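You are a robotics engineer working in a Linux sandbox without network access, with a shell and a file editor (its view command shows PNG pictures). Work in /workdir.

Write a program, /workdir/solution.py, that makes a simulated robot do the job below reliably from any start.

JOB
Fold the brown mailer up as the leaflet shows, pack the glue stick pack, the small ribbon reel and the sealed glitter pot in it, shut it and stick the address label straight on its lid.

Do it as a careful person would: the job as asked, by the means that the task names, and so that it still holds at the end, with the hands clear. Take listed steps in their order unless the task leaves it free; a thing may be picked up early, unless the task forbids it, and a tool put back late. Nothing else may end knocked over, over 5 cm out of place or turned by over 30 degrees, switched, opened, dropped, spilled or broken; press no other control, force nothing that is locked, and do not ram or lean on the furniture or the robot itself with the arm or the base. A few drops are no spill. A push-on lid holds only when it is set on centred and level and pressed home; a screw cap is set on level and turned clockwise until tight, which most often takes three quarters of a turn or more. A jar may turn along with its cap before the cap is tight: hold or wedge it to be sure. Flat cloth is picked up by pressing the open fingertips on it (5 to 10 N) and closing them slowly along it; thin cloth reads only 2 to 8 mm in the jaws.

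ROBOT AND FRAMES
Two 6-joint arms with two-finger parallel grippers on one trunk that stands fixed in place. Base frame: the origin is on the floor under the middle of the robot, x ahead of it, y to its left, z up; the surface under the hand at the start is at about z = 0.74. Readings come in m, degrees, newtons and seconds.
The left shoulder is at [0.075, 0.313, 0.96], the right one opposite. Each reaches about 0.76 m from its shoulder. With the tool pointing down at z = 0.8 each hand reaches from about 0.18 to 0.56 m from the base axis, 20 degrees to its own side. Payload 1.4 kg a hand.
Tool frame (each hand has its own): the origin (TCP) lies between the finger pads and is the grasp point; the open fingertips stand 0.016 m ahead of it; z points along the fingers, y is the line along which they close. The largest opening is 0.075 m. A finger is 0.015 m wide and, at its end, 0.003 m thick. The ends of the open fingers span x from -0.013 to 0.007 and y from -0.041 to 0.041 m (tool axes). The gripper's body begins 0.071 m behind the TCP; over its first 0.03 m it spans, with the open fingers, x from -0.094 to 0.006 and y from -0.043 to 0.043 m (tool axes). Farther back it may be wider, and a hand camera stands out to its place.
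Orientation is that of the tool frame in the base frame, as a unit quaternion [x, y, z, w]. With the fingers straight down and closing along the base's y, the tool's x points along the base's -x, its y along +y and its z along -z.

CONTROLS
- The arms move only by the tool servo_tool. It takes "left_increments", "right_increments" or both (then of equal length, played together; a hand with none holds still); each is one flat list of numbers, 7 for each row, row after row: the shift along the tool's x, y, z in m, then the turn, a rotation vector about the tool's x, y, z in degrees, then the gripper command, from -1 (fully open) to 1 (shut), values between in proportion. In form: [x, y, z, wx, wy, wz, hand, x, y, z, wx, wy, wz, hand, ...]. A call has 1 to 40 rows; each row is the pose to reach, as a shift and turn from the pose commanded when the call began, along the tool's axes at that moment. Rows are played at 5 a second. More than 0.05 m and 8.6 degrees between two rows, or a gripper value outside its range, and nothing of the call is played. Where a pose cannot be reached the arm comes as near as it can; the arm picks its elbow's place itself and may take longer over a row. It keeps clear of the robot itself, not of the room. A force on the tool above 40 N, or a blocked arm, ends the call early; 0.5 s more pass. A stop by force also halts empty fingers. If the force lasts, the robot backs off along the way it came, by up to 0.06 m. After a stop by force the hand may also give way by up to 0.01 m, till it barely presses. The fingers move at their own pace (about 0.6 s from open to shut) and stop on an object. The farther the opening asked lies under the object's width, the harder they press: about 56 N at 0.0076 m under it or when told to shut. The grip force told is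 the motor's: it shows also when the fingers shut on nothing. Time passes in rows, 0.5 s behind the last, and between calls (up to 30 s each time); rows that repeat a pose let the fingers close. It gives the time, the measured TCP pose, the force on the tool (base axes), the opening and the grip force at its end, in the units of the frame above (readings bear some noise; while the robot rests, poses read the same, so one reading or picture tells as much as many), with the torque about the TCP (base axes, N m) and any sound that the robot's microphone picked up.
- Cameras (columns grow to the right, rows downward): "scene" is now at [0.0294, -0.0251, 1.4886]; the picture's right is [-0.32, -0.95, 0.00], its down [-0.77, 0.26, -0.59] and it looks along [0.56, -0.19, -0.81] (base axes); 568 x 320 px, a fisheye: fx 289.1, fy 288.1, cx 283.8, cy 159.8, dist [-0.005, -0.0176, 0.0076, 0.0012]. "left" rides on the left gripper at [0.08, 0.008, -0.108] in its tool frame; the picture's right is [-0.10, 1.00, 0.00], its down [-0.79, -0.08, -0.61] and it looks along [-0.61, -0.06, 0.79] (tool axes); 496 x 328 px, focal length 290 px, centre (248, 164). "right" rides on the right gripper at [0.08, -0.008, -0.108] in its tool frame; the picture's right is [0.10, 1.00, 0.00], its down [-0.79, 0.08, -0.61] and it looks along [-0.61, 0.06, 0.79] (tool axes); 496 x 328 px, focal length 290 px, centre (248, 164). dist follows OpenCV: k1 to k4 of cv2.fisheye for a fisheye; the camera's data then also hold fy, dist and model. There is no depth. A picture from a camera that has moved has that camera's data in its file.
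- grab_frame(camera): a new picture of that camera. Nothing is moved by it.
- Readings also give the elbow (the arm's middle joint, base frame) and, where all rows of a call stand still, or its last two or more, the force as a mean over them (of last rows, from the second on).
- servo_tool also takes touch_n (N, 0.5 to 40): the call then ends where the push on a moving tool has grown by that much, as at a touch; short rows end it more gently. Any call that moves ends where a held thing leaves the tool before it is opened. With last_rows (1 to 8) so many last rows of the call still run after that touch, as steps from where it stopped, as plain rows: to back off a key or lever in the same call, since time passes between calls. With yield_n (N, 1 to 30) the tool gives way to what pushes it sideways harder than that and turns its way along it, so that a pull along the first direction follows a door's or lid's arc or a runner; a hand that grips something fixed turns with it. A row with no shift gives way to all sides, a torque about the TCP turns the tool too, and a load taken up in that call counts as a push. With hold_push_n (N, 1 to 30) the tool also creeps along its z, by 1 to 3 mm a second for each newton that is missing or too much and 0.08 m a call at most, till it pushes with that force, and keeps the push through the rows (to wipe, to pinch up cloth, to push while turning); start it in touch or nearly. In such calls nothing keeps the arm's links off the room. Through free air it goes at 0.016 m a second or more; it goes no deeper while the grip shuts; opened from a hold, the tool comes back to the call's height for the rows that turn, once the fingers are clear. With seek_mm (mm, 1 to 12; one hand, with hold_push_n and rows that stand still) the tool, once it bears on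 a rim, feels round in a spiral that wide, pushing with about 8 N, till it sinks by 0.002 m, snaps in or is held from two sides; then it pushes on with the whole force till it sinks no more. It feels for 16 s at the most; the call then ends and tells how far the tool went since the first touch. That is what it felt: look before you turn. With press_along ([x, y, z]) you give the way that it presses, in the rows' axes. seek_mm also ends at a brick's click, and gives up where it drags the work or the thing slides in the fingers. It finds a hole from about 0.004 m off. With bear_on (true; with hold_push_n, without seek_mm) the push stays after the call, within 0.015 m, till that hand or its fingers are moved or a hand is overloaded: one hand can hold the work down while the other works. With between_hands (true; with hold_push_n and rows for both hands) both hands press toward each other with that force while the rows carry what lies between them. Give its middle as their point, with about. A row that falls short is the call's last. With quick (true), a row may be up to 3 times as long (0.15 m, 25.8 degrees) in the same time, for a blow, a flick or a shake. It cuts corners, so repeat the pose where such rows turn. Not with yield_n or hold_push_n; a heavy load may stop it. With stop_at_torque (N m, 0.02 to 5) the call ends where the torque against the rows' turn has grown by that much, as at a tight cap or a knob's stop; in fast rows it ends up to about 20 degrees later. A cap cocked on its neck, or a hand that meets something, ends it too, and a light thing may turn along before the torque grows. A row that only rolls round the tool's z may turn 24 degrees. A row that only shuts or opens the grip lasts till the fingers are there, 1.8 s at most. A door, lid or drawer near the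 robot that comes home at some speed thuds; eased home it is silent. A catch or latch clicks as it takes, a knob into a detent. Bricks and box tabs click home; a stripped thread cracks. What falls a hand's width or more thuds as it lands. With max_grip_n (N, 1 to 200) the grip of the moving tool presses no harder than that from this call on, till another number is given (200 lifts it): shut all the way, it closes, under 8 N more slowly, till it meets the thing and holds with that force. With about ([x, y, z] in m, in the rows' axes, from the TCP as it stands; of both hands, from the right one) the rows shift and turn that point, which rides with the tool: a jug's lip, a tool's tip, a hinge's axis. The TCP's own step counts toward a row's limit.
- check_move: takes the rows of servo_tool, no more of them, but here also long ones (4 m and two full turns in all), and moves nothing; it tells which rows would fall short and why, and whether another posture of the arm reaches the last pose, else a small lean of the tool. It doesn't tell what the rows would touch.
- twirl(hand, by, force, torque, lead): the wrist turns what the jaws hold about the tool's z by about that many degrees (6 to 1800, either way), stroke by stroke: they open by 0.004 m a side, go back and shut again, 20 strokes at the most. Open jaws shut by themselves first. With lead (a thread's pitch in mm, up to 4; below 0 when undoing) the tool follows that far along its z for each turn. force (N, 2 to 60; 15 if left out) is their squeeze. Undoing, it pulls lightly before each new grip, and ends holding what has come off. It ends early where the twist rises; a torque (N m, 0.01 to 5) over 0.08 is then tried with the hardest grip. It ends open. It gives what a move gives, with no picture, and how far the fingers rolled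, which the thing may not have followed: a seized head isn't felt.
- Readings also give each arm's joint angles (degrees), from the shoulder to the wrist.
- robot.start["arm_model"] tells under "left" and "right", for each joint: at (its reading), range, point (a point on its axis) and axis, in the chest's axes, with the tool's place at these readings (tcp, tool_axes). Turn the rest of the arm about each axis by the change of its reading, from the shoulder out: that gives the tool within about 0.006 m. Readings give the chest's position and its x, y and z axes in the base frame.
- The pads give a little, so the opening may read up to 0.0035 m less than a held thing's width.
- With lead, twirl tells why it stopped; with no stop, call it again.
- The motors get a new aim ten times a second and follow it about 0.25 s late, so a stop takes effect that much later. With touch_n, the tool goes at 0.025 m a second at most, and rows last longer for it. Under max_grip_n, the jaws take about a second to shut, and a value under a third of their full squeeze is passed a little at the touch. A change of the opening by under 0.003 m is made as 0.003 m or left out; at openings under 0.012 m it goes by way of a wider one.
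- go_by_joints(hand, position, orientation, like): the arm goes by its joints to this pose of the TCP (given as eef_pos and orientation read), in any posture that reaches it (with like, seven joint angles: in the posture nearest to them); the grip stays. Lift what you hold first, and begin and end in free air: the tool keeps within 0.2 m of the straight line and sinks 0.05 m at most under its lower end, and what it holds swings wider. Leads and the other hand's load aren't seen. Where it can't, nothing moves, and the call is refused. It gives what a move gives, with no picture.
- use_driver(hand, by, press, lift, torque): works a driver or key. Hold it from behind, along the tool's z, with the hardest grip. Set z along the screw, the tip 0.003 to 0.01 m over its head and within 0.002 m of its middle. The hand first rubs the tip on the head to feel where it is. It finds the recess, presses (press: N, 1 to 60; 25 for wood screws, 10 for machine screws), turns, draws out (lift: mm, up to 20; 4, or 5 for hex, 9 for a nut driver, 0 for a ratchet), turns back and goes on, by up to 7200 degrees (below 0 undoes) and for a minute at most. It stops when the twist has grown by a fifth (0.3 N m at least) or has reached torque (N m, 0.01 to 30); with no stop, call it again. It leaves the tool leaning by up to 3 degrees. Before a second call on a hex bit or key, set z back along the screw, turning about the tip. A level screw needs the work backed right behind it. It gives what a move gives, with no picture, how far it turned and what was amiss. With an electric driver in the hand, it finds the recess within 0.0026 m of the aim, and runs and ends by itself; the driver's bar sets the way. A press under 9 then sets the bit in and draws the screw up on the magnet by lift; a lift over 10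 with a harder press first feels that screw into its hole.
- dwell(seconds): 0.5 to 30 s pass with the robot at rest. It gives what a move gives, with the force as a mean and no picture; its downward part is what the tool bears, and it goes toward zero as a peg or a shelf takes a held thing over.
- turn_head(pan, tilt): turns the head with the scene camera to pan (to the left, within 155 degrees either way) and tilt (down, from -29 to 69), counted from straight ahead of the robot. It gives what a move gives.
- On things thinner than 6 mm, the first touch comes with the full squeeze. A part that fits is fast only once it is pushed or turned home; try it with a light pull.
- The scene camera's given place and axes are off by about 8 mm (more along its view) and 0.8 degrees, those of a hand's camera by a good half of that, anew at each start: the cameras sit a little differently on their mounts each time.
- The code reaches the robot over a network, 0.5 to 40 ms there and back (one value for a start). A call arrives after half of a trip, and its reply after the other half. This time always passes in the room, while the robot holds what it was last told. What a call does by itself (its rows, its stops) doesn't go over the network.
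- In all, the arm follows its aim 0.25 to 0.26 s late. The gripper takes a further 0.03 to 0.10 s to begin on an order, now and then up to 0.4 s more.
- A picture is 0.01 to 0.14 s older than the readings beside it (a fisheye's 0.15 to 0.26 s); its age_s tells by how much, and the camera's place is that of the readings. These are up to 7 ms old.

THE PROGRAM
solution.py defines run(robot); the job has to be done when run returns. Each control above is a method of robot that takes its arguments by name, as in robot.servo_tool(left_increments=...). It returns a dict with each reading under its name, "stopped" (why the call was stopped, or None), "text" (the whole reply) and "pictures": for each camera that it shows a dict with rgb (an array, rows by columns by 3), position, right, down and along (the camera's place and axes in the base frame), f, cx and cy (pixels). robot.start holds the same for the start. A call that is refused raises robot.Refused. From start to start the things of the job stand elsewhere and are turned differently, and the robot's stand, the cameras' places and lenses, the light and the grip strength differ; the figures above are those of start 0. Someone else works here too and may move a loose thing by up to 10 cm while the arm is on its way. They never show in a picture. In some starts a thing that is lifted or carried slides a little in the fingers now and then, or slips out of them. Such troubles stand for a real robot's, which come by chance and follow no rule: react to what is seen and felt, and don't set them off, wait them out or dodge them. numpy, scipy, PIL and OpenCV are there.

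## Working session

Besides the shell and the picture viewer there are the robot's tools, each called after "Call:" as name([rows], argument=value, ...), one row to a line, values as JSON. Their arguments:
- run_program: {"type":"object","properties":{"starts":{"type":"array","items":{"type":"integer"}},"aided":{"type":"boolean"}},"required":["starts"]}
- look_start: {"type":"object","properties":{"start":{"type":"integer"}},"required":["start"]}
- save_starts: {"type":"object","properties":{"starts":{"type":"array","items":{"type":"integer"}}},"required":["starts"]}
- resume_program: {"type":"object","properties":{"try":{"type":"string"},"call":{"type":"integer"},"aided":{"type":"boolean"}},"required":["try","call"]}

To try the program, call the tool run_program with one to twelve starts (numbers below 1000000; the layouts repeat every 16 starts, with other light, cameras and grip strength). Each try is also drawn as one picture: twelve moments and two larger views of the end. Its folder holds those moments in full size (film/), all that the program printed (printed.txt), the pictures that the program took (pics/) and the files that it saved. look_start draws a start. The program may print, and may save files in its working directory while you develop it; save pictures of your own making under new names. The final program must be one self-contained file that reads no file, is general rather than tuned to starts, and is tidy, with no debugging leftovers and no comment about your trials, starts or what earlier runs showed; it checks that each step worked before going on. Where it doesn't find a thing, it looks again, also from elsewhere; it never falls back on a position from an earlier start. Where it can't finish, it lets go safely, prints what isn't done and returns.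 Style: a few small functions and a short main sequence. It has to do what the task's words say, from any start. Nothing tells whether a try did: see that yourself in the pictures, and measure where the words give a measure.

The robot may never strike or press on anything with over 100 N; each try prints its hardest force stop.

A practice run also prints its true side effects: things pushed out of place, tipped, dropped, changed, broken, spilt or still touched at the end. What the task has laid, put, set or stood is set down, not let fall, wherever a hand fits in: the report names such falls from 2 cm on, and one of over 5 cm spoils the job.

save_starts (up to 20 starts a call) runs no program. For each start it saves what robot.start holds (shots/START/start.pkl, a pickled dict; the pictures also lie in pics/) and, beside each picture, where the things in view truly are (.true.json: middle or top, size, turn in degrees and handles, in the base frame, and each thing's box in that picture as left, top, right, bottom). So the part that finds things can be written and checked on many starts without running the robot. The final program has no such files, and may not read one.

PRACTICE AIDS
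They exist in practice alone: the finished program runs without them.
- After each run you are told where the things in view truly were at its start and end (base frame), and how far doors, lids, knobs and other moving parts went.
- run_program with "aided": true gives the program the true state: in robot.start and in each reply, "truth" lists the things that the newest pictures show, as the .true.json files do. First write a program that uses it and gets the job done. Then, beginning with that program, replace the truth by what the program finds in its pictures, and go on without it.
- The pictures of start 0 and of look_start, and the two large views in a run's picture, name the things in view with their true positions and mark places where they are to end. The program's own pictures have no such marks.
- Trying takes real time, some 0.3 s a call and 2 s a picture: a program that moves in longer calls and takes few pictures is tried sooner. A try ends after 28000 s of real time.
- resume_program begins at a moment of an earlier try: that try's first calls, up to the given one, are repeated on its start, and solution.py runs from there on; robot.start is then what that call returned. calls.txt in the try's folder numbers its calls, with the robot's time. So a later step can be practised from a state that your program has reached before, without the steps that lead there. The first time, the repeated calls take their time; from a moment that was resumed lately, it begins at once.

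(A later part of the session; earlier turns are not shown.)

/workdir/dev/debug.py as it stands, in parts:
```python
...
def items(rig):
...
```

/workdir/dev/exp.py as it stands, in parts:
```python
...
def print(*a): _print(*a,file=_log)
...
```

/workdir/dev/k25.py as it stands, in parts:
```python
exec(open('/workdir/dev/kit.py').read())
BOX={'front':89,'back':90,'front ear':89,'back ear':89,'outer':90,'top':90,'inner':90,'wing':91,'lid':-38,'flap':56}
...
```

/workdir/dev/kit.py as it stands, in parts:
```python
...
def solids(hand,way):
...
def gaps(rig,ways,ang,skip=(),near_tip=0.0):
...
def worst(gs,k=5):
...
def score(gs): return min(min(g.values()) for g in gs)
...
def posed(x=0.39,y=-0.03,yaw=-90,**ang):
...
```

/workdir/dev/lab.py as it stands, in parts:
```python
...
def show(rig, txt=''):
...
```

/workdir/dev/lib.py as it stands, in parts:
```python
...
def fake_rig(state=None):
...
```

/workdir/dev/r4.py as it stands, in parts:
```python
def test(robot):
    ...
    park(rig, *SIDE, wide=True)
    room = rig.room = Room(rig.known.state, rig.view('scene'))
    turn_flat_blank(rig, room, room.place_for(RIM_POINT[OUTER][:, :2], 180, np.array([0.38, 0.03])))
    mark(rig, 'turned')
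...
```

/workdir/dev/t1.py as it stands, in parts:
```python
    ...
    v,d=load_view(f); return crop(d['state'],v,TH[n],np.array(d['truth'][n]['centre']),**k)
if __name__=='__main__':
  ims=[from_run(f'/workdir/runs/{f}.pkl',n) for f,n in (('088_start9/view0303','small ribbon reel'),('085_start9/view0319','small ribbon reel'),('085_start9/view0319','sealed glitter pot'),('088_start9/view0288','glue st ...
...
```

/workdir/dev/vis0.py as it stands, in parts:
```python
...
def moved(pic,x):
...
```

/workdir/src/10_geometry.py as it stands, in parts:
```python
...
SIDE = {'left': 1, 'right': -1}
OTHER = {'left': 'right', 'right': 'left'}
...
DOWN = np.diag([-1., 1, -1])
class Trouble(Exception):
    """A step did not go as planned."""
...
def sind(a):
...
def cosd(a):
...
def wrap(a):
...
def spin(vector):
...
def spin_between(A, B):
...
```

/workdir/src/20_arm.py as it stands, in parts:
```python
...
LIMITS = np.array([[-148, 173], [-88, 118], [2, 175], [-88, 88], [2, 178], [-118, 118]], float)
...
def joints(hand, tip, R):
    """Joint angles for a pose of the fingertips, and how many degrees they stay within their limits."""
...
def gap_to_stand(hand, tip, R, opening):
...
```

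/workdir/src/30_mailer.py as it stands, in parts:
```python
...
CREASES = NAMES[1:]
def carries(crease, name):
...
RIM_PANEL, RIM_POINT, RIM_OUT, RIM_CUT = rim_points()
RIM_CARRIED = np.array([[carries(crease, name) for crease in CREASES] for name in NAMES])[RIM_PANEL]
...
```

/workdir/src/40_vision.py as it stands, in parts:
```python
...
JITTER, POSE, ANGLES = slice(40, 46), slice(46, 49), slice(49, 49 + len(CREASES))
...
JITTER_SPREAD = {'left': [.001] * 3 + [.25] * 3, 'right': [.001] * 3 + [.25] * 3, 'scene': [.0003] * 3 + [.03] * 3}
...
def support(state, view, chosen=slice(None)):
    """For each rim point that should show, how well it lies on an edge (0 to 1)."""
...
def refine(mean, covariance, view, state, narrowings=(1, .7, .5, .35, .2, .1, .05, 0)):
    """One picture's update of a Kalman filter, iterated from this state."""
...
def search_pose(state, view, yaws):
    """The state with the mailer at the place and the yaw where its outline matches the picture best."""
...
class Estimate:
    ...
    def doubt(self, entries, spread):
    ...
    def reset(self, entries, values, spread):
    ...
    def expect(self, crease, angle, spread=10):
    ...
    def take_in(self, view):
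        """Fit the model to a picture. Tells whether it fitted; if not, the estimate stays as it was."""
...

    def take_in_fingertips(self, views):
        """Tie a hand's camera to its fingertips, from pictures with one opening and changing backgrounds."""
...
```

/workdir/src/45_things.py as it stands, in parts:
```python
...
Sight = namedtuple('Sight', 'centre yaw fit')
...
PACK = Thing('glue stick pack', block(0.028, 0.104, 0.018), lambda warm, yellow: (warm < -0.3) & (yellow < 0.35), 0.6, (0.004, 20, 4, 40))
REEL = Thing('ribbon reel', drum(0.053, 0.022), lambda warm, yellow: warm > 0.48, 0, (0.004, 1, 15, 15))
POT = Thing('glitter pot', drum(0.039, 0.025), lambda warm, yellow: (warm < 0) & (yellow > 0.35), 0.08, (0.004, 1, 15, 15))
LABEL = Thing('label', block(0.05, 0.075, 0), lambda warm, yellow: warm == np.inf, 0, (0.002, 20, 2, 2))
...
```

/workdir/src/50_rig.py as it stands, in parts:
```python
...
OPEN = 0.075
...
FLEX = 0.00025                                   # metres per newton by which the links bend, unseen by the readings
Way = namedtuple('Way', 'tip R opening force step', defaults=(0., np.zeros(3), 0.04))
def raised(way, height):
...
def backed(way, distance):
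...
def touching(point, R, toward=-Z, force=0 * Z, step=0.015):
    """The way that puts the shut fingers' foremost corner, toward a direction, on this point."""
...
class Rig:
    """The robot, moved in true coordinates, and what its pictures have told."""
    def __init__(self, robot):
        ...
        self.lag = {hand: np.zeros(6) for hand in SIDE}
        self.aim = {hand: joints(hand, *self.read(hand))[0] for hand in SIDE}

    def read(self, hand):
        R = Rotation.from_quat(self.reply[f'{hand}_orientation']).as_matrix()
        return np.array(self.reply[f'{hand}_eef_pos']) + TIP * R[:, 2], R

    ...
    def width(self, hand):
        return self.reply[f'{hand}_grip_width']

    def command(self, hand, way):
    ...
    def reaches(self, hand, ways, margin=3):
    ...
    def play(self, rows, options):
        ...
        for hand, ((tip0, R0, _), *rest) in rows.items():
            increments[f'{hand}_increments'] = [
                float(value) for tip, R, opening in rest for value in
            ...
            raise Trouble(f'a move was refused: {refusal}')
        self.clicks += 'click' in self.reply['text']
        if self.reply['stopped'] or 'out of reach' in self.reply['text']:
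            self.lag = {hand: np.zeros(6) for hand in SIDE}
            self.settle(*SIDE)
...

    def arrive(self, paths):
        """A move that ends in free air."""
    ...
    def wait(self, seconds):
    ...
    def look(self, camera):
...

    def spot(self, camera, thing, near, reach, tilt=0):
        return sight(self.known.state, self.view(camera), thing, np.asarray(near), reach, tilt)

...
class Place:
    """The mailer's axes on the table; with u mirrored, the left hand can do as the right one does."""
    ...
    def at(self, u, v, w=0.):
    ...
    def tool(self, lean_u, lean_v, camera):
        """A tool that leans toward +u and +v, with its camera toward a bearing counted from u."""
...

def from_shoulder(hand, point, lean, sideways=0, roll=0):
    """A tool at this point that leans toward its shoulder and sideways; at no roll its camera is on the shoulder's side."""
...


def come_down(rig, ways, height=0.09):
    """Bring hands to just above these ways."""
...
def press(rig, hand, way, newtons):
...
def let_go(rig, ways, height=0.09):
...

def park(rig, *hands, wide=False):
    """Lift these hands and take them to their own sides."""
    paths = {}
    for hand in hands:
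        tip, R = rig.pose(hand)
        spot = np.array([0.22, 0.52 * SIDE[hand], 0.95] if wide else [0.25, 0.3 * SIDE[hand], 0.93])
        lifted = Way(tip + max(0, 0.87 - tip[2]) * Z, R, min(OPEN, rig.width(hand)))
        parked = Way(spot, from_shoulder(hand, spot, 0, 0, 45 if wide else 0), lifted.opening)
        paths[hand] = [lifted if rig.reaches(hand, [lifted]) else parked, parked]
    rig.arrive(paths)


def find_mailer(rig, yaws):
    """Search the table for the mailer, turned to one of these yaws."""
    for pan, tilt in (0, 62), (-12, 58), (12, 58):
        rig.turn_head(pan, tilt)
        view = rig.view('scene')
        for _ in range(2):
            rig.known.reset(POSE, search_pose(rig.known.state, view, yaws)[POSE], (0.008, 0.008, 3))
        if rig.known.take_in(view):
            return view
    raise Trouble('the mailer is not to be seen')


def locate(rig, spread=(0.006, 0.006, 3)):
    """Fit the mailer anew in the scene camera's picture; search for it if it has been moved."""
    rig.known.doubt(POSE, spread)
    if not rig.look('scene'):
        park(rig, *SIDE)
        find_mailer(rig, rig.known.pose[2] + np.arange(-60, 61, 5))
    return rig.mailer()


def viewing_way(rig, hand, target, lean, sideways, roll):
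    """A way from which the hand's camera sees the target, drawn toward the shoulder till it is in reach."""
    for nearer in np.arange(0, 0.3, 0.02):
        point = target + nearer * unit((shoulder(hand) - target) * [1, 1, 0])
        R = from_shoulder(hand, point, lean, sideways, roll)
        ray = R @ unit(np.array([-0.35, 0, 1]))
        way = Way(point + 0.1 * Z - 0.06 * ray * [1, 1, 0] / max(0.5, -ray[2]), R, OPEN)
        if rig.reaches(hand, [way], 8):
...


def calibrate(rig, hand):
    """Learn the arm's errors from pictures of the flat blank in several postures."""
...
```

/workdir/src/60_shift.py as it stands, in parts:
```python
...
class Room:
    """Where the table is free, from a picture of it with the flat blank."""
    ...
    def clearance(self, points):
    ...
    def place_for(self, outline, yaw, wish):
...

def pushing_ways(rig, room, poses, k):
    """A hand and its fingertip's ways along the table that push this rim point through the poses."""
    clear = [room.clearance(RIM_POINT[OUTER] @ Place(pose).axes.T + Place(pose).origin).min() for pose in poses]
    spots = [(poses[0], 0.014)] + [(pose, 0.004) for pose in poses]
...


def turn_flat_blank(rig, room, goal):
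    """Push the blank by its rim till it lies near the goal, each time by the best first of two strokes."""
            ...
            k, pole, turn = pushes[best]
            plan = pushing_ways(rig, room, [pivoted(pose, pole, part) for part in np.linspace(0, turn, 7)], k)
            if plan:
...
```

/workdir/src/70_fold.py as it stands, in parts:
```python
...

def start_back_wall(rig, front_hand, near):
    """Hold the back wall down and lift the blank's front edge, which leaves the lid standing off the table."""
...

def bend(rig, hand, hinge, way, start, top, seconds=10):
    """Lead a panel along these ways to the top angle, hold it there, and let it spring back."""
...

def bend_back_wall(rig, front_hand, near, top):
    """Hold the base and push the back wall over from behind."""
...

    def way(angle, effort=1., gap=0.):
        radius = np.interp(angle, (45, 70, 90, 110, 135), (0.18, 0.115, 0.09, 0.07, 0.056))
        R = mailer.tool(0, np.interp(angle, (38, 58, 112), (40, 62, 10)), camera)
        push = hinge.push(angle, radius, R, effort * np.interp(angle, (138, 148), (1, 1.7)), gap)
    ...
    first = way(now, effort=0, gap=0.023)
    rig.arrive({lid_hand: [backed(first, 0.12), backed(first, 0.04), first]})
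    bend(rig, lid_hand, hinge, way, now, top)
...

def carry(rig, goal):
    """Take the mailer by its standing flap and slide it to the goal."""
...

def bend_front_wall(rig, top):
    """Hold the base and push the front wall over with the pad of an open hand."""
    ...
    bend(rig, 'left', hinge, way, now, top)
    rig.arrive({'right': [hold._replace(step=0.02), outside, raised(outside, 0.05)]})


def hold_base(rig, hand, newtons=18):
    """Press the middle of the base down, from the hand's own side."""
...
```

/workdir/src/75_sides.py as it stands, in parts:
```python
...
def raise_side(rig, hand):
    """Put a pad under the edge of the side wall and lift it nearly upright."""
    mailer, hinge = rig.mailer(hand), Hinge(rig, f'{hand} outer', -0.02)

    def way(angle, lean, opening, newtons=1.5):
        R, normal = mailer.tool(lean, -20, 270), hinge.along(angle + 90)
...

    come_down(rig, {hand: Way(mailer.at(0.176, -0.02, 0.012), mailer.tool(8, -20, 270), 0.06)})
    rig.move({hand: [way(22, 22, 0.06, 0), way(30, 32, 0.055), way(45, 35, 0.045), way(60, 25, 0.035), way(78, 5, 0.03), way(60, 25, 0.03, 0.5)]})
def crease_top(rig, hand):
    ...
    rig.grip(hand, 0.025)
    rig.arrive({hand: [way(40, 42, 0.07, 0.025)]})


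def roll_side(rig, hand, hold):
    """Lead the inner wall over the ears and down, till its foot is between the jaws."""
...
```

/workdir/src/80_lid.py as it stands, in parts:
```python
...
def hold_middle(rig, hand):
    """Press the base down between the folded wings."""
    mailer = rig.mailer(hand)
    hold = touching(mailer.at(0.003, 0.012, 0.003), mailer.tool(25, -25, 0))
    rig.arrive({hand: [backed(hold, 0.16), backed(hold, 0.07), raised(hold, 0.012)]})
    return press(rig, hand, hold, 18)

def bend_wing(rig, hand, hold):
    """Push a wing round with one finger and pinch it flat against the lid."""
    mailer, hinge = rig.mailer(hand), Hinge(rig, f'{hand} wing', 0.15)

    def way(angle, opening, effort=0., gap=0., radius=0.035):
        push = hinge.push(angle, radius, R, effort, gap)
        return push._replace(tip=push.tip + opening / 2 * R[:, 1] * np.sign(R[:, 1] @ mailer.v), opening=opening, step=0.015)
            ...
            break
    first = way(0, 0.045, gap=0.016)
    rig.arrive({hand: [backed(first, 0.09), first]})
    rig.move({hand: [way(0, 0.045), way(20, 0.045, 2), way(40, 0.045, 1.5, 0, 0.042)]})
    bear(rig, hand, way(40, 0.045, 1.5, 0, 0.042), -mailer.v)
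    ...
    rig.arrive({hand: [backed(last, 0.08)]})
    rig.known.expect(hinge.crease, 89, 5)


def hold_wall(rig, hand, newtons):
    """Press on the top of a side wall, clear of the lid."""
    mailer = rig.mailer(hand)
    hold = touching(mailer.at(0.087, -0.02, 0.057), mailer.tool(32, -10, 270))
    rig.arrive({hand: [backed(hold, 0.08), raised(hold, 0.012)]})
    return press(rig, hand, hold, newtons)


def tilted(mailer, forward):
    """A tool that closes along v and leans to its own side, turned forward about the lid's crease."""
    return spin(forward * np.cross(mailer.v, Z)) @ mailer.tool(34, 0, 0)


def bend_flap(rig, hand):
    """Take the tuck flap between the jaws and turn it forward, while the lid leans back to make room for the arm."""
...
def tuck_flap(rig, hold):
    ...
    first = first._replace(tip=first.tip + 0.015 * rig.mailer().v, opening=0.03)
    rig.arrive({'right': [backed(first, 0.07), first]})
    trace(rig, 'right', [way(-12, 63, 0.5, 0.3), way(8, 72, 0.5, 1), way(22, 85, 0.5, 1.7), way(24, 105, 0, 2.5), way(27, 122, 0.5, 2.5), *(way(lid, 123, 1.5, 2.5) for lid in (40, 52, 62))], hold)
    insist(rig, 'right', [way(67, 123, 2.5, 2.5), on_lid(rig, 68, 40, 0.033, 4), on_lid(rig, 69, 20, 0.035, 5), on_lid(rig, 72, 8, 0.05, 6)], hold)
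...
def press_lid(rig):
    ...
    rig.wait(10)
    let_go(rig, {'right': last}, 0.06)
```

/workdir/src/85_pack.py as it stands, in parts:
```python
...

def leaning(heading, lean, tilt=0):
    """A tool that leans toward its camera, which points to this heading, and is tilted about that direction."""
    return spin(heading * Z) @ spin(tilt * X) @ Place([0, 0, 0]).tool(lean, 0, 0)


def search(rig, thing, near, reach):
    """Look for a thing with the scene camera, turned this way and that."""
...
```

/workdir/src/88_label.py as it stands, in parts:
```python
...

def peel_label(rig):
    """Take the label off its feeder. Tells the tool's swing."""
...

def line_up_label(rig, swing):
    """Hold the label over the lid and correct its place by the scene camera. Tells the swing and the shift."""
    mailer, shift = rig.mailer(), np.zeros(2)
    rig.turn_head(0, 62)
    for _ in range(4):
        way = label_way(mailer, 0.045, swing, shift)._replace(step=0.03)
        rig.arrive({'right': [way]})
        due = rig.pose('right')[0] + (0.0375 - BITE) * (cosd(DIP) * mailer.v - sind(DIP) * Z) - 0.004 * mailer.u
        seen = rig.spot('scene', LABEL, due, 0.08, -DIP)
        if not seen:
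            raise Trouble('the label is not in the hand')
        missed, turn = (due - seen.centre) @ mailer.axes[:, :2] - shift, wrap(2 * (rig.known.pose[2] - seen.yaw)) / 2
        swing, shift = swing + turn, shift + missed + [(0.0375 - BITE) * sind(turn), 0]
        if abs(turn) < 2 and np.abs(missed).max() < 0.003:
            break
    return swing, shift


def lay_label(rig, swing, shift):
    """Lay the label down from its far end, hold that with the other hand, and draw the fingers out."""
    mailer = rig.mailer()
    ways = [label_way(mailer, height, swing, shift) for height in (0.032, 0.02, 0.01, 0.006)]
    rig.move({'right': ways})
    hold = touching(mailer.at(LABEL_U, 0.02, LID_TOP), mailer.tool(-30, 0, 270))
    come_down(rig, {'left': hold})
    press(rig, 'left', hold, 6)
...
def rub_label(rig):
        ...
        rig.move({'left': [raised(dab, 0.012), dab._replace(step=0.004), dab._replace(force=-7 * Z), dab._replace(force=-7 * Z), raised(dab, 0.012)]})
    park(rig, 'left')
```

```bash
cd /workdir && cp -r src src_ctx8 && python3 - <<'E'
def sub(p, a, b):
    s=open(p).read(); assert s.count(a)==1,(p,a,s.count(a)); open(p,'w').write(s.replace(a,b))
def cut(p, a, b, new):
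    s=open(p).read(); i=s.index(a); j=s.index(b,i) if b else len(s); open(p,'w').write(s[:i]+new+s[j:])
R='src/50_rig.py'
sub(R,"""        self.aim = {hand: joints(hand, *self.read(hand))[0] for hand in SIDE}
""","""        self.aim = {hand: joints(hand, *self.read(hand))[0] for hand in SIDE}
        self.opening, self.room = {hand: OPEN for hand in SIDE}, None
""")
sub(R,"""        self.clicks += 'click' in self.reply['text']
""","""        self.clicks += 'click' in self.reply['text']
        self.opening.update({hand: poses[-1][2] for hand, poses in rows.items()})
""")
sub(R,"""    def spot(self,""","""    def glance(self, hand):
        \"\"\"Check a hand's place against the mailer from close by.\"\"\"
        self.known.doubt(POSE, (0.002, 0.002, 1))
        self.look(hand)

    def spot(self,""")
sub(R,'''def from_shoulder(''','''def leaning(heading, lean, tilt=0):
    """A tool that leans toward its camera, which points to this heading, and is tilted about that direction."""
    return spin(heading * Z) @ spin(tilt * X) @ Place([0, 0, 0]).tool(lean, 0, 0)


def from_shoulder(''')
cut('src/85_pack.py','def leaning(','def search(','')
cut(R,'def park(','def viewing_way(','''def park(rig, *hands, wide=False):
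    """Lift these hands and take them to their own sides, where their cameras see the mailer, or far out of the way."""
    paths = {}
    for hand in hands:
        if wide:
            spot = np.array([0.22, 0.52 * SIDE[hand], 0.95])
            R = from_shoulder(hand, spot, 0, 0, 45)
        else:
            spot, R = np.array([0.28, rig.known.pose[1] + 0.24 * SIDE[hand], 0.99]), leaning(115 * SIDE[hand], 35)
        tip, now = rig.pose(hand)
        lifted, parked = Way(tip + max(0, 0.87 - tip[2]) * Z, now, rig.opening[hand]), Way(spot, R, rig.opening[hand])
        paths[hand] = [lifted if rig.reaches(hand, [lifted]) else parked, parked, parked._replace(opening=0.)]
    rig.arrive(paths)


def retreat(rig):
    """Let go of any card, and draw the hands back along their fingers."""
    for hand in SIDE:
        tip, R = rig.pose(hand)
        here = Way(tip, R, 0.02 if 0.001 < rig.width(hand) < 0.012 else rig.opening[hand], step=0.02)
        if tip[2] < 0.94:
            away = [way for way in (backed(here, 0.08), raised(here, 0.06), backed(here, 0.03)) if rig.reaches(hand, [way])]
            rig.arrive({hand: [here] * rig.reaches(hand, [here]) + away[:1]})


def find_mailer(rig, yaws):
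    """Search the table for the mailer, turned to one of these yaws."""
    for pan, tilt in (0, 62), (-12, 58), (12, 58):
        rig.turn_head(pan, tilt)
        view = rig.view('scene')
        for _ in range(2):
            rig.known.reset(POSE, search_pose(rig.known.state, view, yaws)[POSE], (0.008, 0.008, 3))
        if rig.known.take_in(view):
            return view
    raise Trouble('the mailer is not to be seen')


def locate(rig):
    """Fit the mailer anew in the scene camera's picture; search for it if it has been moved."""
    rig.turn_head(0, 62)
    rig.known.doubt(POSE, (0.006, 0.006, 3))
    if not rig.look('scene'):
        park(rig, *SIDE, wide=True)
        find_mailer(rig, rig.known.pose[2] + np.arange(-60, 61, 5))
    return rig.mailer()


def survey(rig, creases):
    """Measure these creases and the mailer's pose with all three cameras."""
    park(rig, *SIDE)
    rig.turn_head(0, 62)
    views = [rig.view(camera) for camera in ('scene', *SIDE)]
    rig.known.doubt(POSE, (0.006, 0.006, 3))
    rig.known.measure(views, creases)
    if sum(rig.known.take_in(view) for view in views) < 2:
        locate(rig)


''')
V='src/40_vision.py'
sub(V,'''    def take_in_fingertips(''','''    def measure(self, views, creases):
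        """Set these creases, one after the other, to the angles at which their panels fit the pictures best."""
        states = []
        for view in views:
            self.reset(JITTER, 0, JITTER_SPREAD[view.name])
            states.append(refine(self.state, self.covariance, view, self.state)[0])
        order, angles = [CREASES.index(crease) for crease in creases], np.arange(-60, 115, 3.)
        for n, k in enumerate(order):
            chosen, scores = RIM_CARRIED[:, k] & ~RIM_CARRIED[:, [j for j in order[n + 1:] if carries(CREASES[k], CREASES[j])]].any(1), []
            for angle in angles:
                for state in states:
                    state[ANGLES.start + k] = angle
                scores.append(sum((support(state, view, chosen) - 0.3).sum() for state, view in zip(states, views)))
            best = angles[np.argmax(scores - 3 * np.tanh(np.abs(angles - self.angle(CREASES[k])) / 30))]
            self.expect(CREASES[k], best, 3)
            for state in states:
                state[ANGLES.start + k] = best

    def take_in_fingertips(''')
S='src/60_shift.py'
sub(S,"def turn_flat_blank(rig, room, goal):","def turn_flat_blank(rig, goal):")
sub(S,"plan = pushing_ways(rig, room, [","plan = pushing_ways(rig, [")
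sub(S,"def pushing_ways(rig, room, poses, k):","def pushing_ways(rig, poses, k):")
sub(S,"    clear = [room.clearance(","    room = rig.room\n    clear = [room.clearance(")
F='src/70_fold.py'
cut(F,'def start_back_wall(','def bend(','''def start_back_wall(rig):
    """Hold the back wall down and lift the blank's front edge, which leaves the base standing off the table."""
    mailer, hinge = rig.mailer(), Hinge(rig, 'back', 0.03)
    hinge.flat = -hinge.flat
    hold, R = touching(mailer.at(0.03, 0.085, 0.003), mailer.tool(0, 30, 0)), mailer.tool(0, -6, 0)
    come_down(rig, {'right': hold, 'left': edge_way(hinge, R, 0.03, 0.168, 0)})
    press(rig, 'right', hold, 18)
    floor = lift_edge(rig, 'left', hinge, R, 0.03, 0.156, 8, 60)
    rig.wait(6)
    ease_edge(rig, 'left', hinge, R, 0.03, 0.156, 8, 60, floor)
    let_go(rig, {'right': hold})
    rig.known.expect('back', 30, 8)


''')
cut(F,'def bend_back_wall(','    def way(angle, effort=1., gap=0.):\n        radius = np.interp','''def bend_back_wall(rig, top=147):
    """Hold the base and push the back wall over from behind."""
    hold = touching(rig.mailer().at(0, -0.035, 0.003), rig.mailer().tool(0, -52, 0))
    come_down(rig, {'left': hold}, 0.12)
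    press(rig, 'left', hold, 13)
    mailer, hinge, now = locate(rig), Hinge(rig, 'back'), rig.known.angle('back')

''')
sub(F,"(40, 62, 10)), camera)","(40, 62, 10)), 0)")
cut(F,"    rig.arrive({lid_hand: [backed(first, 0.12), backed(first, 0.04), first]})",'def carry(','''    rig.arrive({'right': [backed(first, 0.12), backed(first, 0.04), first]})
    bend(rig, 'right', hinge, way, now, top)
    rig.arrive({'left': [hold._replace(step=0.02), backed(hold, 0.06)]})
    rig.known.expect('lid', 0, 4)
    for hand in SIDE:
        rig.known.expect(f'{hand} back ear', -25, 4)


def start_front_wall(rig):
    """Put a finger under the front wall while the base stands off the table, press the base down and lift the wall a little."""
    mailer, hinge = rig.mailer(), Hinge(rig, 'front', 0.03)
    hold = touching(mailer.at(0.03, 0.01, 0.003), mailer.tool(0, 25, 0))
    way = lambda angle, **options: hinge.push(angle, 0.04, mailer.tool(0, -55, 0), **options)
    first = way(14, effort=0)
    rig.arrive({'left': [backed(first, 0.12), backed(first, 0.06), first], 'right': [raised(hold, h) for h in (0.09, 0.05, 0.03)]})
    press(rig, 'right', hold, 18)
    bend(rig, 'left', hinge, way, 14, 38, 1)
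    let_go(rig, {'right': hold})


''')
sub(F,"def bend_front_wall(rig, top):","def bend_front_wall(rig, top=146):")
sub(F,"""    rig.arrive({'right': [hold._replace(step=0.02), outside, raised(outside, 0.05)]})
""","""    rig.arrive({'right': [hold._replace(step=0.02), outside, raised(outside, 0.05)]})
    for hand in SIDE:
        rig.known.expect(f'{hand} front ear', -17, 4)
""")
D='src/75_sides.py'
sub(D,'''    mailer, hinge = rig.mailer(hand), Hinge(rig, f'{hand} outer', -0.02)

    def way(angle, lean''','''    over = lambda mailer: Way(mailer.at(0.176, -0.02, 0.012), mailer.tool(8, -20, 270), 0.06)
    rig.arrive({hand: [raised(over(rig.mailer(hand)), 0.09)]})
    rig.glance(hand)
    mailer, hinge = rig.mailer(hand), Hinge(rig, f'{hand} outer', -0.02)

    def way(angle, lean''')
sub(D,"    come_down(rig, {hand: Way(mailer.at(0.176, -0.02, 0.012), mailer.tool(8, -20, 270), 0.06)})","    rig.arrive({hand: [raised(over(mailer), 0.012)]})")
sub(D,"""    rig.arrive({hand: [way(40, 42, 0.07, 0.025)]})
""","""    rig.arrive({hand: [way(40, 42, 0.07, 0.025)]})
    rig.known.expect(f'{hand} outer', 40, 5)
    rig.known.expect(f'{hand} top', 42, 3)
""")
L='src/80_lid.py'
cut(L,'def hold_wall(','def tilted(','''def hold_wall(rig, hand, newtons):
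    """Press on the top of a side wall, clear of the lid."""
    aim = lambda mailer: touching(mailer.at(0.086, -0.02, 0.056), mailer.tool(32, -10, 270))
    rig.arrive({hand: [backed(aim(rig.mailer(hand)), 0.1), backed(aim(rig.mailer(hand)), 0.05)]})
    rig.glance(hand)
    hold = aim(rig.mailer(hand))
    rig.arrive({hand: [raised(hold, 0.012)]})
    rig.move({hand: [hold._replace(step=0.004), raised(hold, -0.004)._replace(step=0.004), hold._replace(force=-newtons * Z, step=0.012)]})
    if rig.pose(hand)[0][2] < hold.tip[2] - 0.02:
        raise Trouble('the finger slid off the side wall')
    return hold._replace(force=-newtons * Z, step=0.012)


''')
sub(L,'''    mailer, hinge = rig.mailer(hand), Hinge(rig, f'{hand} wing', 0.15)

    def way(angle, opening, effort=0., gap=0., radius=0.035):
        push = hinge.push(''','''    mailer = rig.mailer(hand)

    def way(angle, opening, effort=0., gap=0., radius=0.035):
        push = Hinge(rig, f'{hand} wing', 0.15).push(''')
sub(L,"""    first = way(0, 0.045, gap=0.016)
    rig.arrive({hand: [backed(first, 0.09), first]})
""","""    rig.arrive({hand: [backed(way(0, 0.045, gap=0.016), 0.09)]})
    rig.glance(hand)
    rig.arrive({hand: [way(0, 0.045, gap=0.016)]})
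""")
sub(L,"rig.known.expect(hinge.crease, 89, 5)","rig.known.expect(f'{hand} wing', 90, 3)")
sub(L,"""    rig.arrive({'right': [backed(first, 0.07), first]})
""","""    rig.arrive({'right': [backed(first, 0.07), first]})
""")
sub(L,"""    let_go(rig, {'right': last}, 0.06)
""","""    let_go(rig, {'right': last}, 0.06)
    rig.known.expect('lid', 91, 3)
    rig.known.expect('flap', 90, 3)
""")
B='src/88_label.py'
cut(B,'def line_up_label(','def lay_label(','''def line_up_label(rig, swing):
    """Hold the label over the lid and correct its place by the other hand's camera. Tells the swing and the shift."""
    shift = np.zeros(2)
    above = Way(rig.mailer().at(-0.005, 0.005, 0.19), rig.mailer().tool(-12, 0, 180))
    rig.arrive({'left': [above]})
    rig.glance('left')
    mailer = rig.mailer()
    for _ in range(4):
        way = label_way(mailer, 0.045, swing, shift)._replace(step=0.03)
        rig.arrive({'right': [way]})
        due = rig.pose('right')[0] + (0.0375 - BITE) * (cosd(DIP) * mailer.v - sind(DIP) * Z) - 0.004 * mailer.u
        seen = rig.spot('left', LABEL, due, 0.08, -DIP)
        if not seen:
            raise Trouble('the label is not in the hand')
        missed, turn = (due - seen.centre) @ mailer.axes[:, :2] - shift, wrap(2 * (rig.known.pose[2] - seen.yaw)) / 2
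        swing, shift = swing + turn, shift + missed + [(0.0375 - BITE) * sind(turn), 0]
        if abs(turn) < 2 and np.abs(missed).max() < 0.003:
            break
    return swing, shift


''')
sub(B,"""    park(rig, 'left')
""","")
open('src/89_job.py','w').write('''

# ---------------------------------------------------------------- the job

def beside(left, right):
    """Points (u, v) of the room that the side walls and the hands need beside the mailer."""
    return np.array([(u, v) for u in (-left, right) for v in np.arange(-0.06, 0.11, 0.02)])


def get_ready(rig):
    """Find the blank and the free room on the table, and learn the errors of both arms."""
    park(rig, *SIDE, wide=True)
    rig.known.state[POSE] = 0.42, -0.05, 0
    view = find_mailer(rig, range(0, 360, 5))
    rig.room = Room(rig.known.state, view)
    for hand in SIDE:
        calibrate(rig, hand)
    locate(rig)


def start_walls(rig):
    """Turn the blank so that it lies between the hands, and give its back and front creases a first bend."""
    if rig.known.angle('back') < 12:
        outline = np.vstack([RIM_POINT[OUTER, :2], [(u, -0.14) for u in (-0.07, 0, 0.07)]])
        turn_flat_blank(rig, rig.room.place_for(outline, 180, np.array([0.38, 0.03])))
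    start_back_wall(rig)
    start_front_wall(rig)


def fold_back_wall(rig):
    if rig.known.angle('back') < 80:
        bend_back_wall(rig)


def face_mailer(rig):
    """Turn the mailer's front to the robot, in a place with room on both sides."""
    goal = rig.room.place_for(beside(0.2, 0.235), -90, np.array([max(0.385, rig.room.edge + 0.075), -0.04]))
    if misses(rig.known.pose, goal) > 0.015:
        carry(rig, goal)


def fold_front_wall(rig):
    if rig.known.angle('back') > LEANING + 6:
        lean_lid(rig)
    if rig.known.angle('front') < 78:
        bend_front_wall(rig)


def fold_ears(rig, hand):
    hold = hold_base(rig, OTHER[hand], 20)
    for wall in 'back', 'front':
        if rig.known.angle(f'{hand} {wall} ear') < 70:
            bend_ear(rig, hand, wall)
    let_go(rig, {OTHER[hand]: hold})


def roll_wall(rig, hand):
    """Raise a side wall, roll its inner wall over the ears and press the tab home."""
    angle, clicks = lambda panel: rig.known.angle(f'{hand} {panel}'), rig.clicks
    hold = hold_base(rig, OTHER[hand], 20)
    if angle('top') + angle('inner') < 30:
        raise_side(rig, hand)
        crease_top(rig, hand)
    if hand == 'right' and angle('outer') < 80:
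        square_walls(rig)
    if angle('outer') < 80:
        roll_side(rig, hand, hold)
    click_tab(rig, hand, seat_tab(rig, hand, hold))
    let_go(rig, {OTHER[hand]: hold})
    for panel in 'outer', 'top', 'inner':
        rig.known.expect(f'{hand} {panel}', 90 if rig.clicks > clicks else 55, 1)
    if rig.clicks == clicks:
        raise Trouble('the tab did not click')


def fold_wing(rig, hand):
    hold = hold_middle(rig, OTHER[hand])
    bend_wing(rig, hand, hold)
    rig.arrive({OTHER[hand]: [hold._replace(force=0 * Z, step=0.02), backed(hold, 0.07), backed(hold, 0.16)]})


def fold_flap(rig):
    hold = hold_wall(rig, 'left', 14)
    bend_flap(rig, 'right')
    let_go(rig, {'left': hold}, 0.03)


def pack(rig, thing):
    lay_in(rig, thing, pick(rig, thing))


def shut(rig):
    hold = hold_wall(rig, 'left', 18)
    tuck_flap(rig, hold)
    let_go(rig, {'left': hold}, 0.03)
    park(rig, 'left')
    press_lid(rig)


def stick_label(rig):
    lay_label(rig, *line_up_label(rig, peel_label(rig)))
    rub_label(rig)


# Each step names the creases that are measured after it, with the least angles that they have to show.
Step = namedtuple('Step', 'name action arguments goals')
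JOB = [
    Step('starting the walls', start_walls, (), {'back': 20, 'front': 10}),
    Step('folding the back wall', fold_back_wall, (), {'back': 80}),
    Step('turning the mailer', face_mailer, (), {'back': 70}),
    Step('folding the front wall', fold_front_wall, (), {'back': 60, 'front': 78}),
    *(Step(f'folding the {hand} ears', fold_ears, (hand,), {'back': 60, 'front': 70, f'{hand} back ear': 70, f'{hand} front ear': 70})
      for hand in ('left', 'right')),
    *(step for hand in ('right', 'left') for step in (
        Step(f'starting the {hand} wall', start_side, (hand,), {f'{hand} outer': 14}),
        Step(f'rolling the {hand} wall', roll_wall, (hand,), {f'{hand} outer': 80, f'{hand} inner': 70}))),
    *(Step(f'folding the {hand} wing', fold_wing, (hand,), {'lid': -60, f'{hand} wing': 80}) for hand in ('right', 'left')),
    Step('folding the tuck flap', fold_flap, (), {'lid': -60, 'flap': 35}),
    *(Step(f'packing the {thing.name}', pack, (thing,), {}) for thing in (PACK, REEL, POT)),
    Step('shutting the lid', shut, (), {'lid': 85}),
    Step('sticking the label on', stick_label, (), {'lid': 85})]


def carry_out(rig, step):
    """Do a step and look whether it worked; if not, back off and do it again."""
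    trouble = None
    for _ in range(4):
        try:
            if trouble:
                retreat(rig)
                survey(rig, step.goals)
            step.action(rig, *step.arguments)
            survey(rig, step.goals)
            for crease, least in step.goals.items():
                if rig.known.angle(crease) < least:
                    raise Trouble(f'the {crease} did not stay bent')
            return
        except Trouble as error:
            trouble = error
    raise trouble
''')
E
cat > dev/dry.py <<'E'
"""Kinematic dry run of the job: reach, and clearance of free-air paths."""
exec(open('/workdir/dev/kit.py').read())
import traceback
class Fake:
    class Refused(Exception): pass
    def __init__(s):
        s.P={'left':(np.array([.3,.55,.957]),DOWN.copy()),'right':(np.array([.27,-.07,1.]),DOWN.copy())}; s.w={h:OPEN for h in SIDE}; s.start=s.reply(); s.trace=[]; s.t=0; s.calls=0
    def reply(s):
        r={'stopped':None,'text':'click'}
        for h,(p,R) in s.P.items(): r[h+'_eef_pos']=p; r[h+'_orientation']=Rotation.from_matrix(R).as_quat(); r[h+'_grip_width']=max(s.w[h],0.002)
        return r
    def servo_tool(s,**k):
        for h in SIDE:
            if h+'_increments' in k:
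                rows=np.reshape(k[h+'_increments'],(-1,7)); p,R=s.P[h]; s.P[h]=p+R@rows[-1,:3],R@spin(rows[-1,3:6]); s.w[h]=(1-rows[-1,6])/2*OPEN
        s.t+=len(rows)/5+.5; s.calls+=1
        return s.reply()
    def dwell(s,seconds): s.t+=seconds; return s.reply()
    def turn_head(s,**k): return s.reply()
def dry(x,y,first=(0.38,0.03,178),steps=None,verbose=True):
    rig=Rig(Fake()); rig.known.state[POSE]=first; true={h:Way(*rig.read(h),OPEN) for h in SIDE}; rec=[]
    rig.room=type('R',(),dict(edge=0.2,place_for=lambda s,o,yaw,w:np.array([*first[:2],first[2]]) if yaw==180 else np.array([x,y,-90.])))()
    rig.look=lambda c:True; rig.pose=lambda h:(true[h].tip+FLEX*true[h].force,true[h].R)
    def move(paths,**o):
        who=[f.name for f in traceback.extract_stack()[:-1] if f.name not in ('arrive','move','insist','come_down','press','let_go','bend','trace','bear')][-1]
        ang=dict(zip(CREASES,rig.known.state[ANGLES]))
        for ways in zip(*paths.values()):
            before=dict(true); true.update(zip(paths,ways)); rec.append((cur[0],who,list(paths),before,dict(true),ang,rig.known.pose))
        try: Rig.move(rig,paths,**o)
        except Trouble as t: print('  !!',cur[0],who,t,{h:[round(rig.command(h,w)[1]) for w in ws] for h,ws in paths.items()})
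    rig.move=move; globals()['survey']=lambda rig,c:park(rig,*SIDE); globals()['locate']=lambda rig:rig.mailer()
    cur=['init']; park(rig,*SIDE,wide=True); park(rig,*SIDE)
    def fake_pick(rig,thing): true['left']=Way(np.array([.45,.3,.83]),leaning(180,22)); rig.aim['left']=rig.command('left',true['left'])[0]; rig.width=lambda h:0.03; return 22
    globals()['pick']=fake_pick; globals()['peel_label']=lambda rig:30
    rig.spot=lambda cam,th,near,*a:Sight(np.array(near),-90,1)
    for st in JOB:
        cur[0]=st.name; st.action(rig,*st.arguments); park(rig,*SIDE)
    return rig,rec
if __name__=='__main__':
    x,y=map(float,sys.argv[1:3]); rig,rec=dry(x,y); print('time',rig.robot.t,'calls',rig.robot.calls)
    last={h:None for h in SIDE}; env={'left':[], 'right':[]}
    for step,who,hands,a,b,ang,pose in rec:
        rig.known.state[POSE]=pose
        for h in hands:
            ts=np.linspace(0,1,9); ws=[Way(a[h].tip+(b[h].tip-a[h].tip)*t,a[h].R@spin(spin_between(a[h].R,b[h].R)*t),b[h].opening) for t in ts]
            if abs(wrap(pose[2]+90))<1 and 'pack' not in step:
                for w in ws[::4]:
                    S=solids(h,w)[0]; q=(S[:,:3]-rig.mailer().origin)@rig.mailer().axes
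                    for side,top,sg in ('right',0.078,1),('left',0.04,-1):
                        r=np.sqrt(np.maximum(0,S[:,3]**2-np.maximum(0,q[:,2]-top)**2)); ok=q[:,2]-S[:,3]<top
                        if ok.any(): k=np.argmax(np.where(ok,sg*q[:,0]+r,-1)); env[side].append((round(1000*(sg*q[k,0]+r[k])),round(1000*q[k,1]),who))
            if max(a[h].tip[2],b[h].tip[2])>0.985 and np.linalg.norm(a[h].tip-b[h].tip)>0.01:
                gs=[gaps(rig,{h:w,OTHER[h]:b[OTHER[h]] if OTHER[h] not in hands else Way(a[OTHER[h]].tip+(b[OTHER[h]].tip-a[OTHER[h]].tip)*t,b[OTHER[h]].R)},ang) for w,t in zip(ws,ts)]
                gs=[{k:v for k,v in g.items() if not k.startswith(OTHER[h][0]+':')} for g in gs]
                if score(gs)<15: print(step,'|',who,h,worst(gs,3))
    for side in env:
        best={}
        for u,v,who in env[side]: best[who]=max(best.get(who,(0,0)),(u,v))
        print(side,sorted(best.items(),key=lambda t:-t[1][0])[:5])
E
python3 dev/dry.py 0.39 -0.03; python3 dev/dry.py 0.385 -0.12;  python3 dev/dry.py 0.41 0.02
```

```text
  !! sticking the label on lay_label a pose is out of reach {'right': [9, 4, 0, -1]}
  !! sticking the label on lay_label a pose is out of reach {'right': [2, -4, -6]}
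time 662.1999999999997 calls 252
rolling the right wall | park right j5=10 wrists=11 r:joint=16
rolling the left wall | park left j5=10 wrists=11 hands=20
folding the tuck flap | park right r:flap=9 r:joint=16 r:stand=45
sticking the label on | line_up_label left l:joint=9 l:stand=45 l:lid=133
sticking the label on | line_up_label right r:joint=11 r:Router=38 r:stand=38
sticking the label on | park right r:joint=4 r:stand=45 r:Rtop=71
left [('raise_side', (218, -33)), ('bend_ear', (195, 14)), ('crease_top', (171, -37)), ('start_side', (170, -53)), ('roll_side', (147, -23))]
right [('bend_ear', (247, 93)), ('raise_side', (241, -43)), ('crease_top', (238, -37)), ('bend_front_wall', (237, 34)), ('start_side', (228, -52))]
  !! sticking the label on line_up_label a pose is out of reach {'left': [-33]}
  !! sticking the label on lay_label a pose is out of reach {'right': [4, -3, -8, -9]}
  !! sticking the label on lay_label a pose is out of reach {'right': [-6, -8, 4]}
time 665.3000000000001 calls 251
turning the mailer | park right r:joint=3 r:flap=16 r:stand=45
folding the front wall | nudge right r:joint=3 r:stand=45 r:flap=51
folding the front wall | park right r:joint=3 r:stand=45 hands=70
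folding the left ears | hold_base right r:joint=3 r:stand=45 r:lid=61
folding the left ears | park right r:joint=3 r:stand=45 r:lid=69
folding the right ears | bend_ear right r:joint=3 r:Rwing=42 r:stand=45
folding the right ears | park right r:joint=3 r:stand=45 r:Rwing=91
starting the right wall | start_side right r:joint=3 r:stand=45 r:RfrontE=58
starting the right wall | park right r:joint=3 r:stand=45 r:RfrontE=87
rolling the right wall | raise_side right r:joint=3 r:stand=45 r:Rinner=53
rolling the right wall | park right r:joint=3 j5=10 wrists=11
starting the left wall | start_side right r:joint=3 r:stand=45 r:front=47
starting the left wall | park right r:joint=3 r:stand=45 r:flap=59
rolling the left wall | hold_base right r:joint=3 r:flap=29 r:lid=37
rolling the left wall | park left wrists=4 j5=10 hands=20
rolling the left wall | park right r:joint=3 r:flap=34 hands=36
folding the right wing | bend_wing right r:joint=2 r:stand=45 r:Rwing=62
folding the right wing | park right r:joint=3 r:stand=45 r:Rwing=74
folding the left wing | hold_middle right r:joint=3 r:stand=45 r:Rwing=55
folding the left wing | park right r:joint=3 r:stand=45 r:Rwing=55
folding the tuck flap | bend_flap right r:joint=3 r:flap=16 r:stand=45
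folding the tuck flap | park right r:joint=3 r:flap=9 r:stand=45
shutting the lid | tuck_flap right r:joint=3 r:flap=39 r:stand=45
shutting the lid | park right r:joint=3 r:stand=45 r:front=71
sticking the label on | line_up_label left l:joint=-33 l:stand=45 l:lid=133
sticking the label on | line_up_label right r:joint=3 r:stand=35 r:Router=38
sticking the label on | park right r:joint=3 r:stand=45 r:Rtop=71
left [('start_side', (236, -51)), ('raise_side', (218, -33)), ('bend_ear', (195, 14)), ('crease_top', (171, -37)), ('roll_side', (147, -23))]
right [('bend_ear', (247, 93)), ('raise_side', (241, -43)), ('crease_top', (238, -37)), ('bend_front_wall', (237, 34)), ('start_side', (228, -52))]
time 666.5999999999996 calls 254
folding the front wall | park right r:joint=14 r:stand=45 hands=70
rolling the right wall | park right j5=10 wrists=11 hands=20
rolling the left wall | park left j5=10 wrists=11 l:joint=17
folding the tuck flap | park right r:flap=9 r:joint=24 r:stand=45
sticking the label on | line_up_label left l:joint=12 l:stand=45 l:lid=133
sticking the label on | line_up_label right r:joint=10 r:Router=38 r:Rinner=39
sticking the label on | park right r:joint=12 r:stand=45 r:Rtop=65
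left [('raise_side', (218, -33)), ('bend_ear', (195, 14)), ('crease_top', (171, -37)), ('start_side', (170, -53)), ('roll_side', (147, -23))]
right [('bend_ear', (247, 93)), ('raise_side', (241, -43)), ('crease_top', (238, -37)), ('bend_front_wall', (237, 34)), ('start_side', (228, -52))]
```

```bash
cd /workdir && cat > dev/k26.py <<'E'
exec(open('/workdir/dev/kit.py').read())
P=[(0.385,-0.12),(0.385,-0.03),(0.385,0.02),(0.41,-0.12),(0.41,0.02)]
for DIP in 30,35,40,45:
    for swing in 0,10,20,30,40:
        o=[]
        for x,y in P:
            rig=posed(x,y,-90); m=rig.mailer(); low=label_way(m,0.006,swing); out=low._replace(tip=low.tip+0.062*m.u-0.014*m.v+0.014*Z)
            q,mg=min((rig.command('right',w) for w in (low,out)),key=lambda t:t[1]); j=np.argmin(np.minimum(q-LIMITS[:,0],LIMITS[:,1]-q))
            o.append(f'{mg:4.0f}j{j}/{1000*gap_to_stand("right",*low[:3]):3.0f}')
        print(DIP,swing,*o)
print('view')
for lean,fw,cam in (-12,0,180),(-20,-10,200),(-15,-15,225),(-10,-20,250),(-25,-15,215):
    print(lean,fw,cam,[round(posed(x,y,-90).command('left',Way(posed(x,y,-90).mailer().at(-0.015,0,0.18),posed(x,y,-90).mailer().tool(lean,fw,cam)))[1]) for x,y in P])
print('park')
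for x,z,dy,hd,ln in (0.28,0.99,0.24,115,35),(0.28,0.99,0.24,125,35),(0.28,1.0,0.22,125,33),(0.26,0.99,0.22,130,35):
    print(x,z,dy,hd,ln,[[round(fake_rig().command(h,Way(np.array([x,y+dy*s,z]),leaning(hd*s,ln)))[1]) for h,s in SIDE.items()] for y in (-0.2,-0.12,0,0.05)])
E
python3 dev/k26.py
```

```text
30 0   -6j2/ 18   -7j5/ 19  -13j5/ 19   -1j2/ 34   -9j5/ 40
30 10  -12j3/ 16    2j5/ 22   -3j5/ 23   -0j2/ 29    0j5/ 42
30 20  -10j3/ 14   -4j3/ 20    4j5/ 24   -1j3/ 25    6j5/ 37
30 30   -9j3/ 12   -9j3/ 14   -3j3/ 19   -1j3/ 27    3j3/ 35
30 40   -4j3/ 17   -8j3/ 16   -7j3/ 20    3j3/ 38   -0j3/ 41
35 0   -4j2/ 34   -9j5/ 34  -15j5/ 34    2j2/ 52  -11j5/ 54
35 10   -4j2/ 34   -0j5/ 37   -6j5/ 37    2j2/ 48   -3j5/ 57
35 20   -1j2/ 31    3j2/ 36    1j5/ 39    5j2/ 45    3j5/ 55
35 30    4j3/ 30    5j2/ 31    6j5/ 35   10j2/ 45    7j5/ 50
35 40    8j3/ 33    3j3/ 29    3j3/ 32   14j3/ 52   10j3/ 52
40 0   -0j2/ 50  -11j5/ 50  -17j5/ 50    5j2/ 60  -13j5/ 60
40 10   -1j2/ 50   -2j5/ 52   -8j5/ 52    5j2/ 60   -5j5/ 60
40 20    2j2/ 48    4j5/ 52   -1j5/ 54    8j2/ 60    1j5/ 60
40 30    7j2/ 47    6j2/ 47    4j5/ 51   12j2/ 60    5j5/ 60
40 40   14j2/ 49   10j2/ 43    7j5/ 45   19j2/ 60    8j5/ 60
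45 0    3j5/ 60  -11j5/ 60  -18j5/ 60    6j5/ 60  -14j5/ 60
45 10    3j2/ 60   -3j5/ 60   -9j5/ 60    9j2/ 60   -6j5/ 60
45 20    5j2/ 60    3j5/ 60   -3j5/ 60   11j2/ 60   -1j5/ 60
45 30   10j2/ 60    7j5/ 60    2j5/ 60   15j2/ 60    4j5/ 60
45 40   16j2/ 60   11j5/ 57    5j5/ 59   21j2/ 60    6j5/ 60
view
-12 0 180 [-19, 15, 20, -34, 17]
-20 -10 200 [25, 36, 39, 11, 36]
-15 -15 225 [20, 36, 39, 6, 37]
-10 -20 250 [22, 37, 41, 9, 39]
-25 -15 215 [39, 47, 48, 36, 46]
park
0.28 0.99 0.24 115 35 [[44, -6], [38, 3], [21, 21], [12, 29]]
0.28 0.99 0.24 125 35 [[46, 0], [41, 9], [26, 26], [18, 33]]
0.28 1.0 0.22 125 33 [[41, 1], [38, 9], [26, 26], [19, 32]]
0.26 0.99 0.22 130 35 [[46, 3], [42, 11], [29, 29], [21, 35]]
```

```bash
cd /workdir && cat > dev/k27.py <<'E'
exec(open('/workdir/dev/kit.py').read())
P=[(0.385,-0.12),(0.385,0.02),(0.41,-0.12),(0.41,0.02)]; DIP=40
BOX={'front':89,'back':90,'front ear':89,'back ear':89,'outer':90,'top':90,'inner':90,'wing':91,'lid':90,'flap':90}
for t in (-25,-15,130),(-25,-15,150),(-25,-10,160),(-30,-15,140),(-20,-20,130),(-30,-20,125):
  for dist in 0.2,0.24:
    gs=[]
    for x,y in P:
        rig=posed(x,y,-90,**BOX); m=rig.mailer(); R=m.tool(*t); ray=R@[-sind(18),0,cosd(18)]; c=m.at(0.02,0.008,0.09)
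        w=Way(c-dist*ray-R@[0.08,0,-0.124],R); gs.append(gaps(rig,{'left':w,'right':label_way(m,0.05,35)},BOX))
    print(t,dist,(m.axes.T@(w.tip-m.origin)).round(3),(m.axes.T@ray).round(2),round(ray@spin(-DIP*m.u)@Z,2),worst(gs,4))
gs=[]
for x,y in P:
    rig=posed(x,y,-90,**BOX); m=rig.mailer(); gs.append(gaps(rig,{'left':touching(m.at(LABEL_U, 0.02, LID_TOP), m.tool(-30, 0, 270)),'right':label_way(m,0.006,35)},BOX))
print(worst(gs,9))
E
python3 dev/k27.py
```

```text
(-25, -15, 130) 0.2 [ 0.   -0.02  0.15] [ 0.58 -0.02 -0.81] -0.64 hands=1 r:joint=6 l:joint=22 wrists=31
(-25, -15, 130) 0.24 [-0.02 -0.02  0.18] [ 0.58 -0.02 -0.81] -0.64 r:joint=6 l:joint=19 hands=33 r:lid=45
(-25, -15, 150) 0.2 [ 0.01 -0.02  0.15] [ 0.64  0.05 -0.77] -0.56 hands=3 r:joint=6 wrists=36 l:joint=40
(-25, -15, 150) 0.24 [-0.02 -0.02  0.18] [ 0.64  0.05 -0.77] -0.56 r:joint=6 hands=37 l:joint=37 r:lid=45
(-25, -10, 160) 0.2 [ 0.01 -0.01  0.15] [ 0.66  0.02 -0.75] -0.56 r:joint=6 hands=28 l:joint=40 r:lid=45
(-25, -10, 160) 0.24 [-0.02 -0.01  0.18] [ 0.66  0.02 -0.75] -0.56 r:joint=6 l:joint=37 r:lid=45 l:stand=45
(-30, -15, 140) 0.2 [-0.   -0.02  0.15] [ 0.67 -0.01 -0.74] -0.57 r:joint=6 hands=9 l:joint=29 wrists=41
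(-30, -15, 140) 0.24 [-0.03 -0.02  0.18] [ 0.67 -0.01 -0.74] -0.57 r:joint=6 l:joint=25 hands=43 r:lid=45
(-20, -20, 130) 0.2 [ 0.01 -0.03  0.15] [ 0.51  0.07 -0.86] -0.61 hands=-22 r:joint=6 wrists=10 l:joint=27
(-20, -20, 130) 0.24 [-0.01 -0.03  0.18] [ 0.51  0.07 -0.86] -0.61 r:joint=6 hands=10 l:joint=25 r:lid=45
(-30, -20, 125) 0.2 [-0.   -0.03  0.14] [ 0.63  0.03 -0.78] -0.58 hands=1 r:joint=6 l:joint=18 wrists=28
(-30, -20, 125) 0.24 [-0.03 -0.03  0.18] [ 0.63  0.03 -0.78] -0.58 r:joint=6 l:joint=15 hands=31 r:lid=45
l:lid=-1 r:lid=1 r:Rinner=2 r:Rwing=2 r:Router=2 r:Rtop=2 r:front=3 r:flap=4 r:RfrontE=5
```

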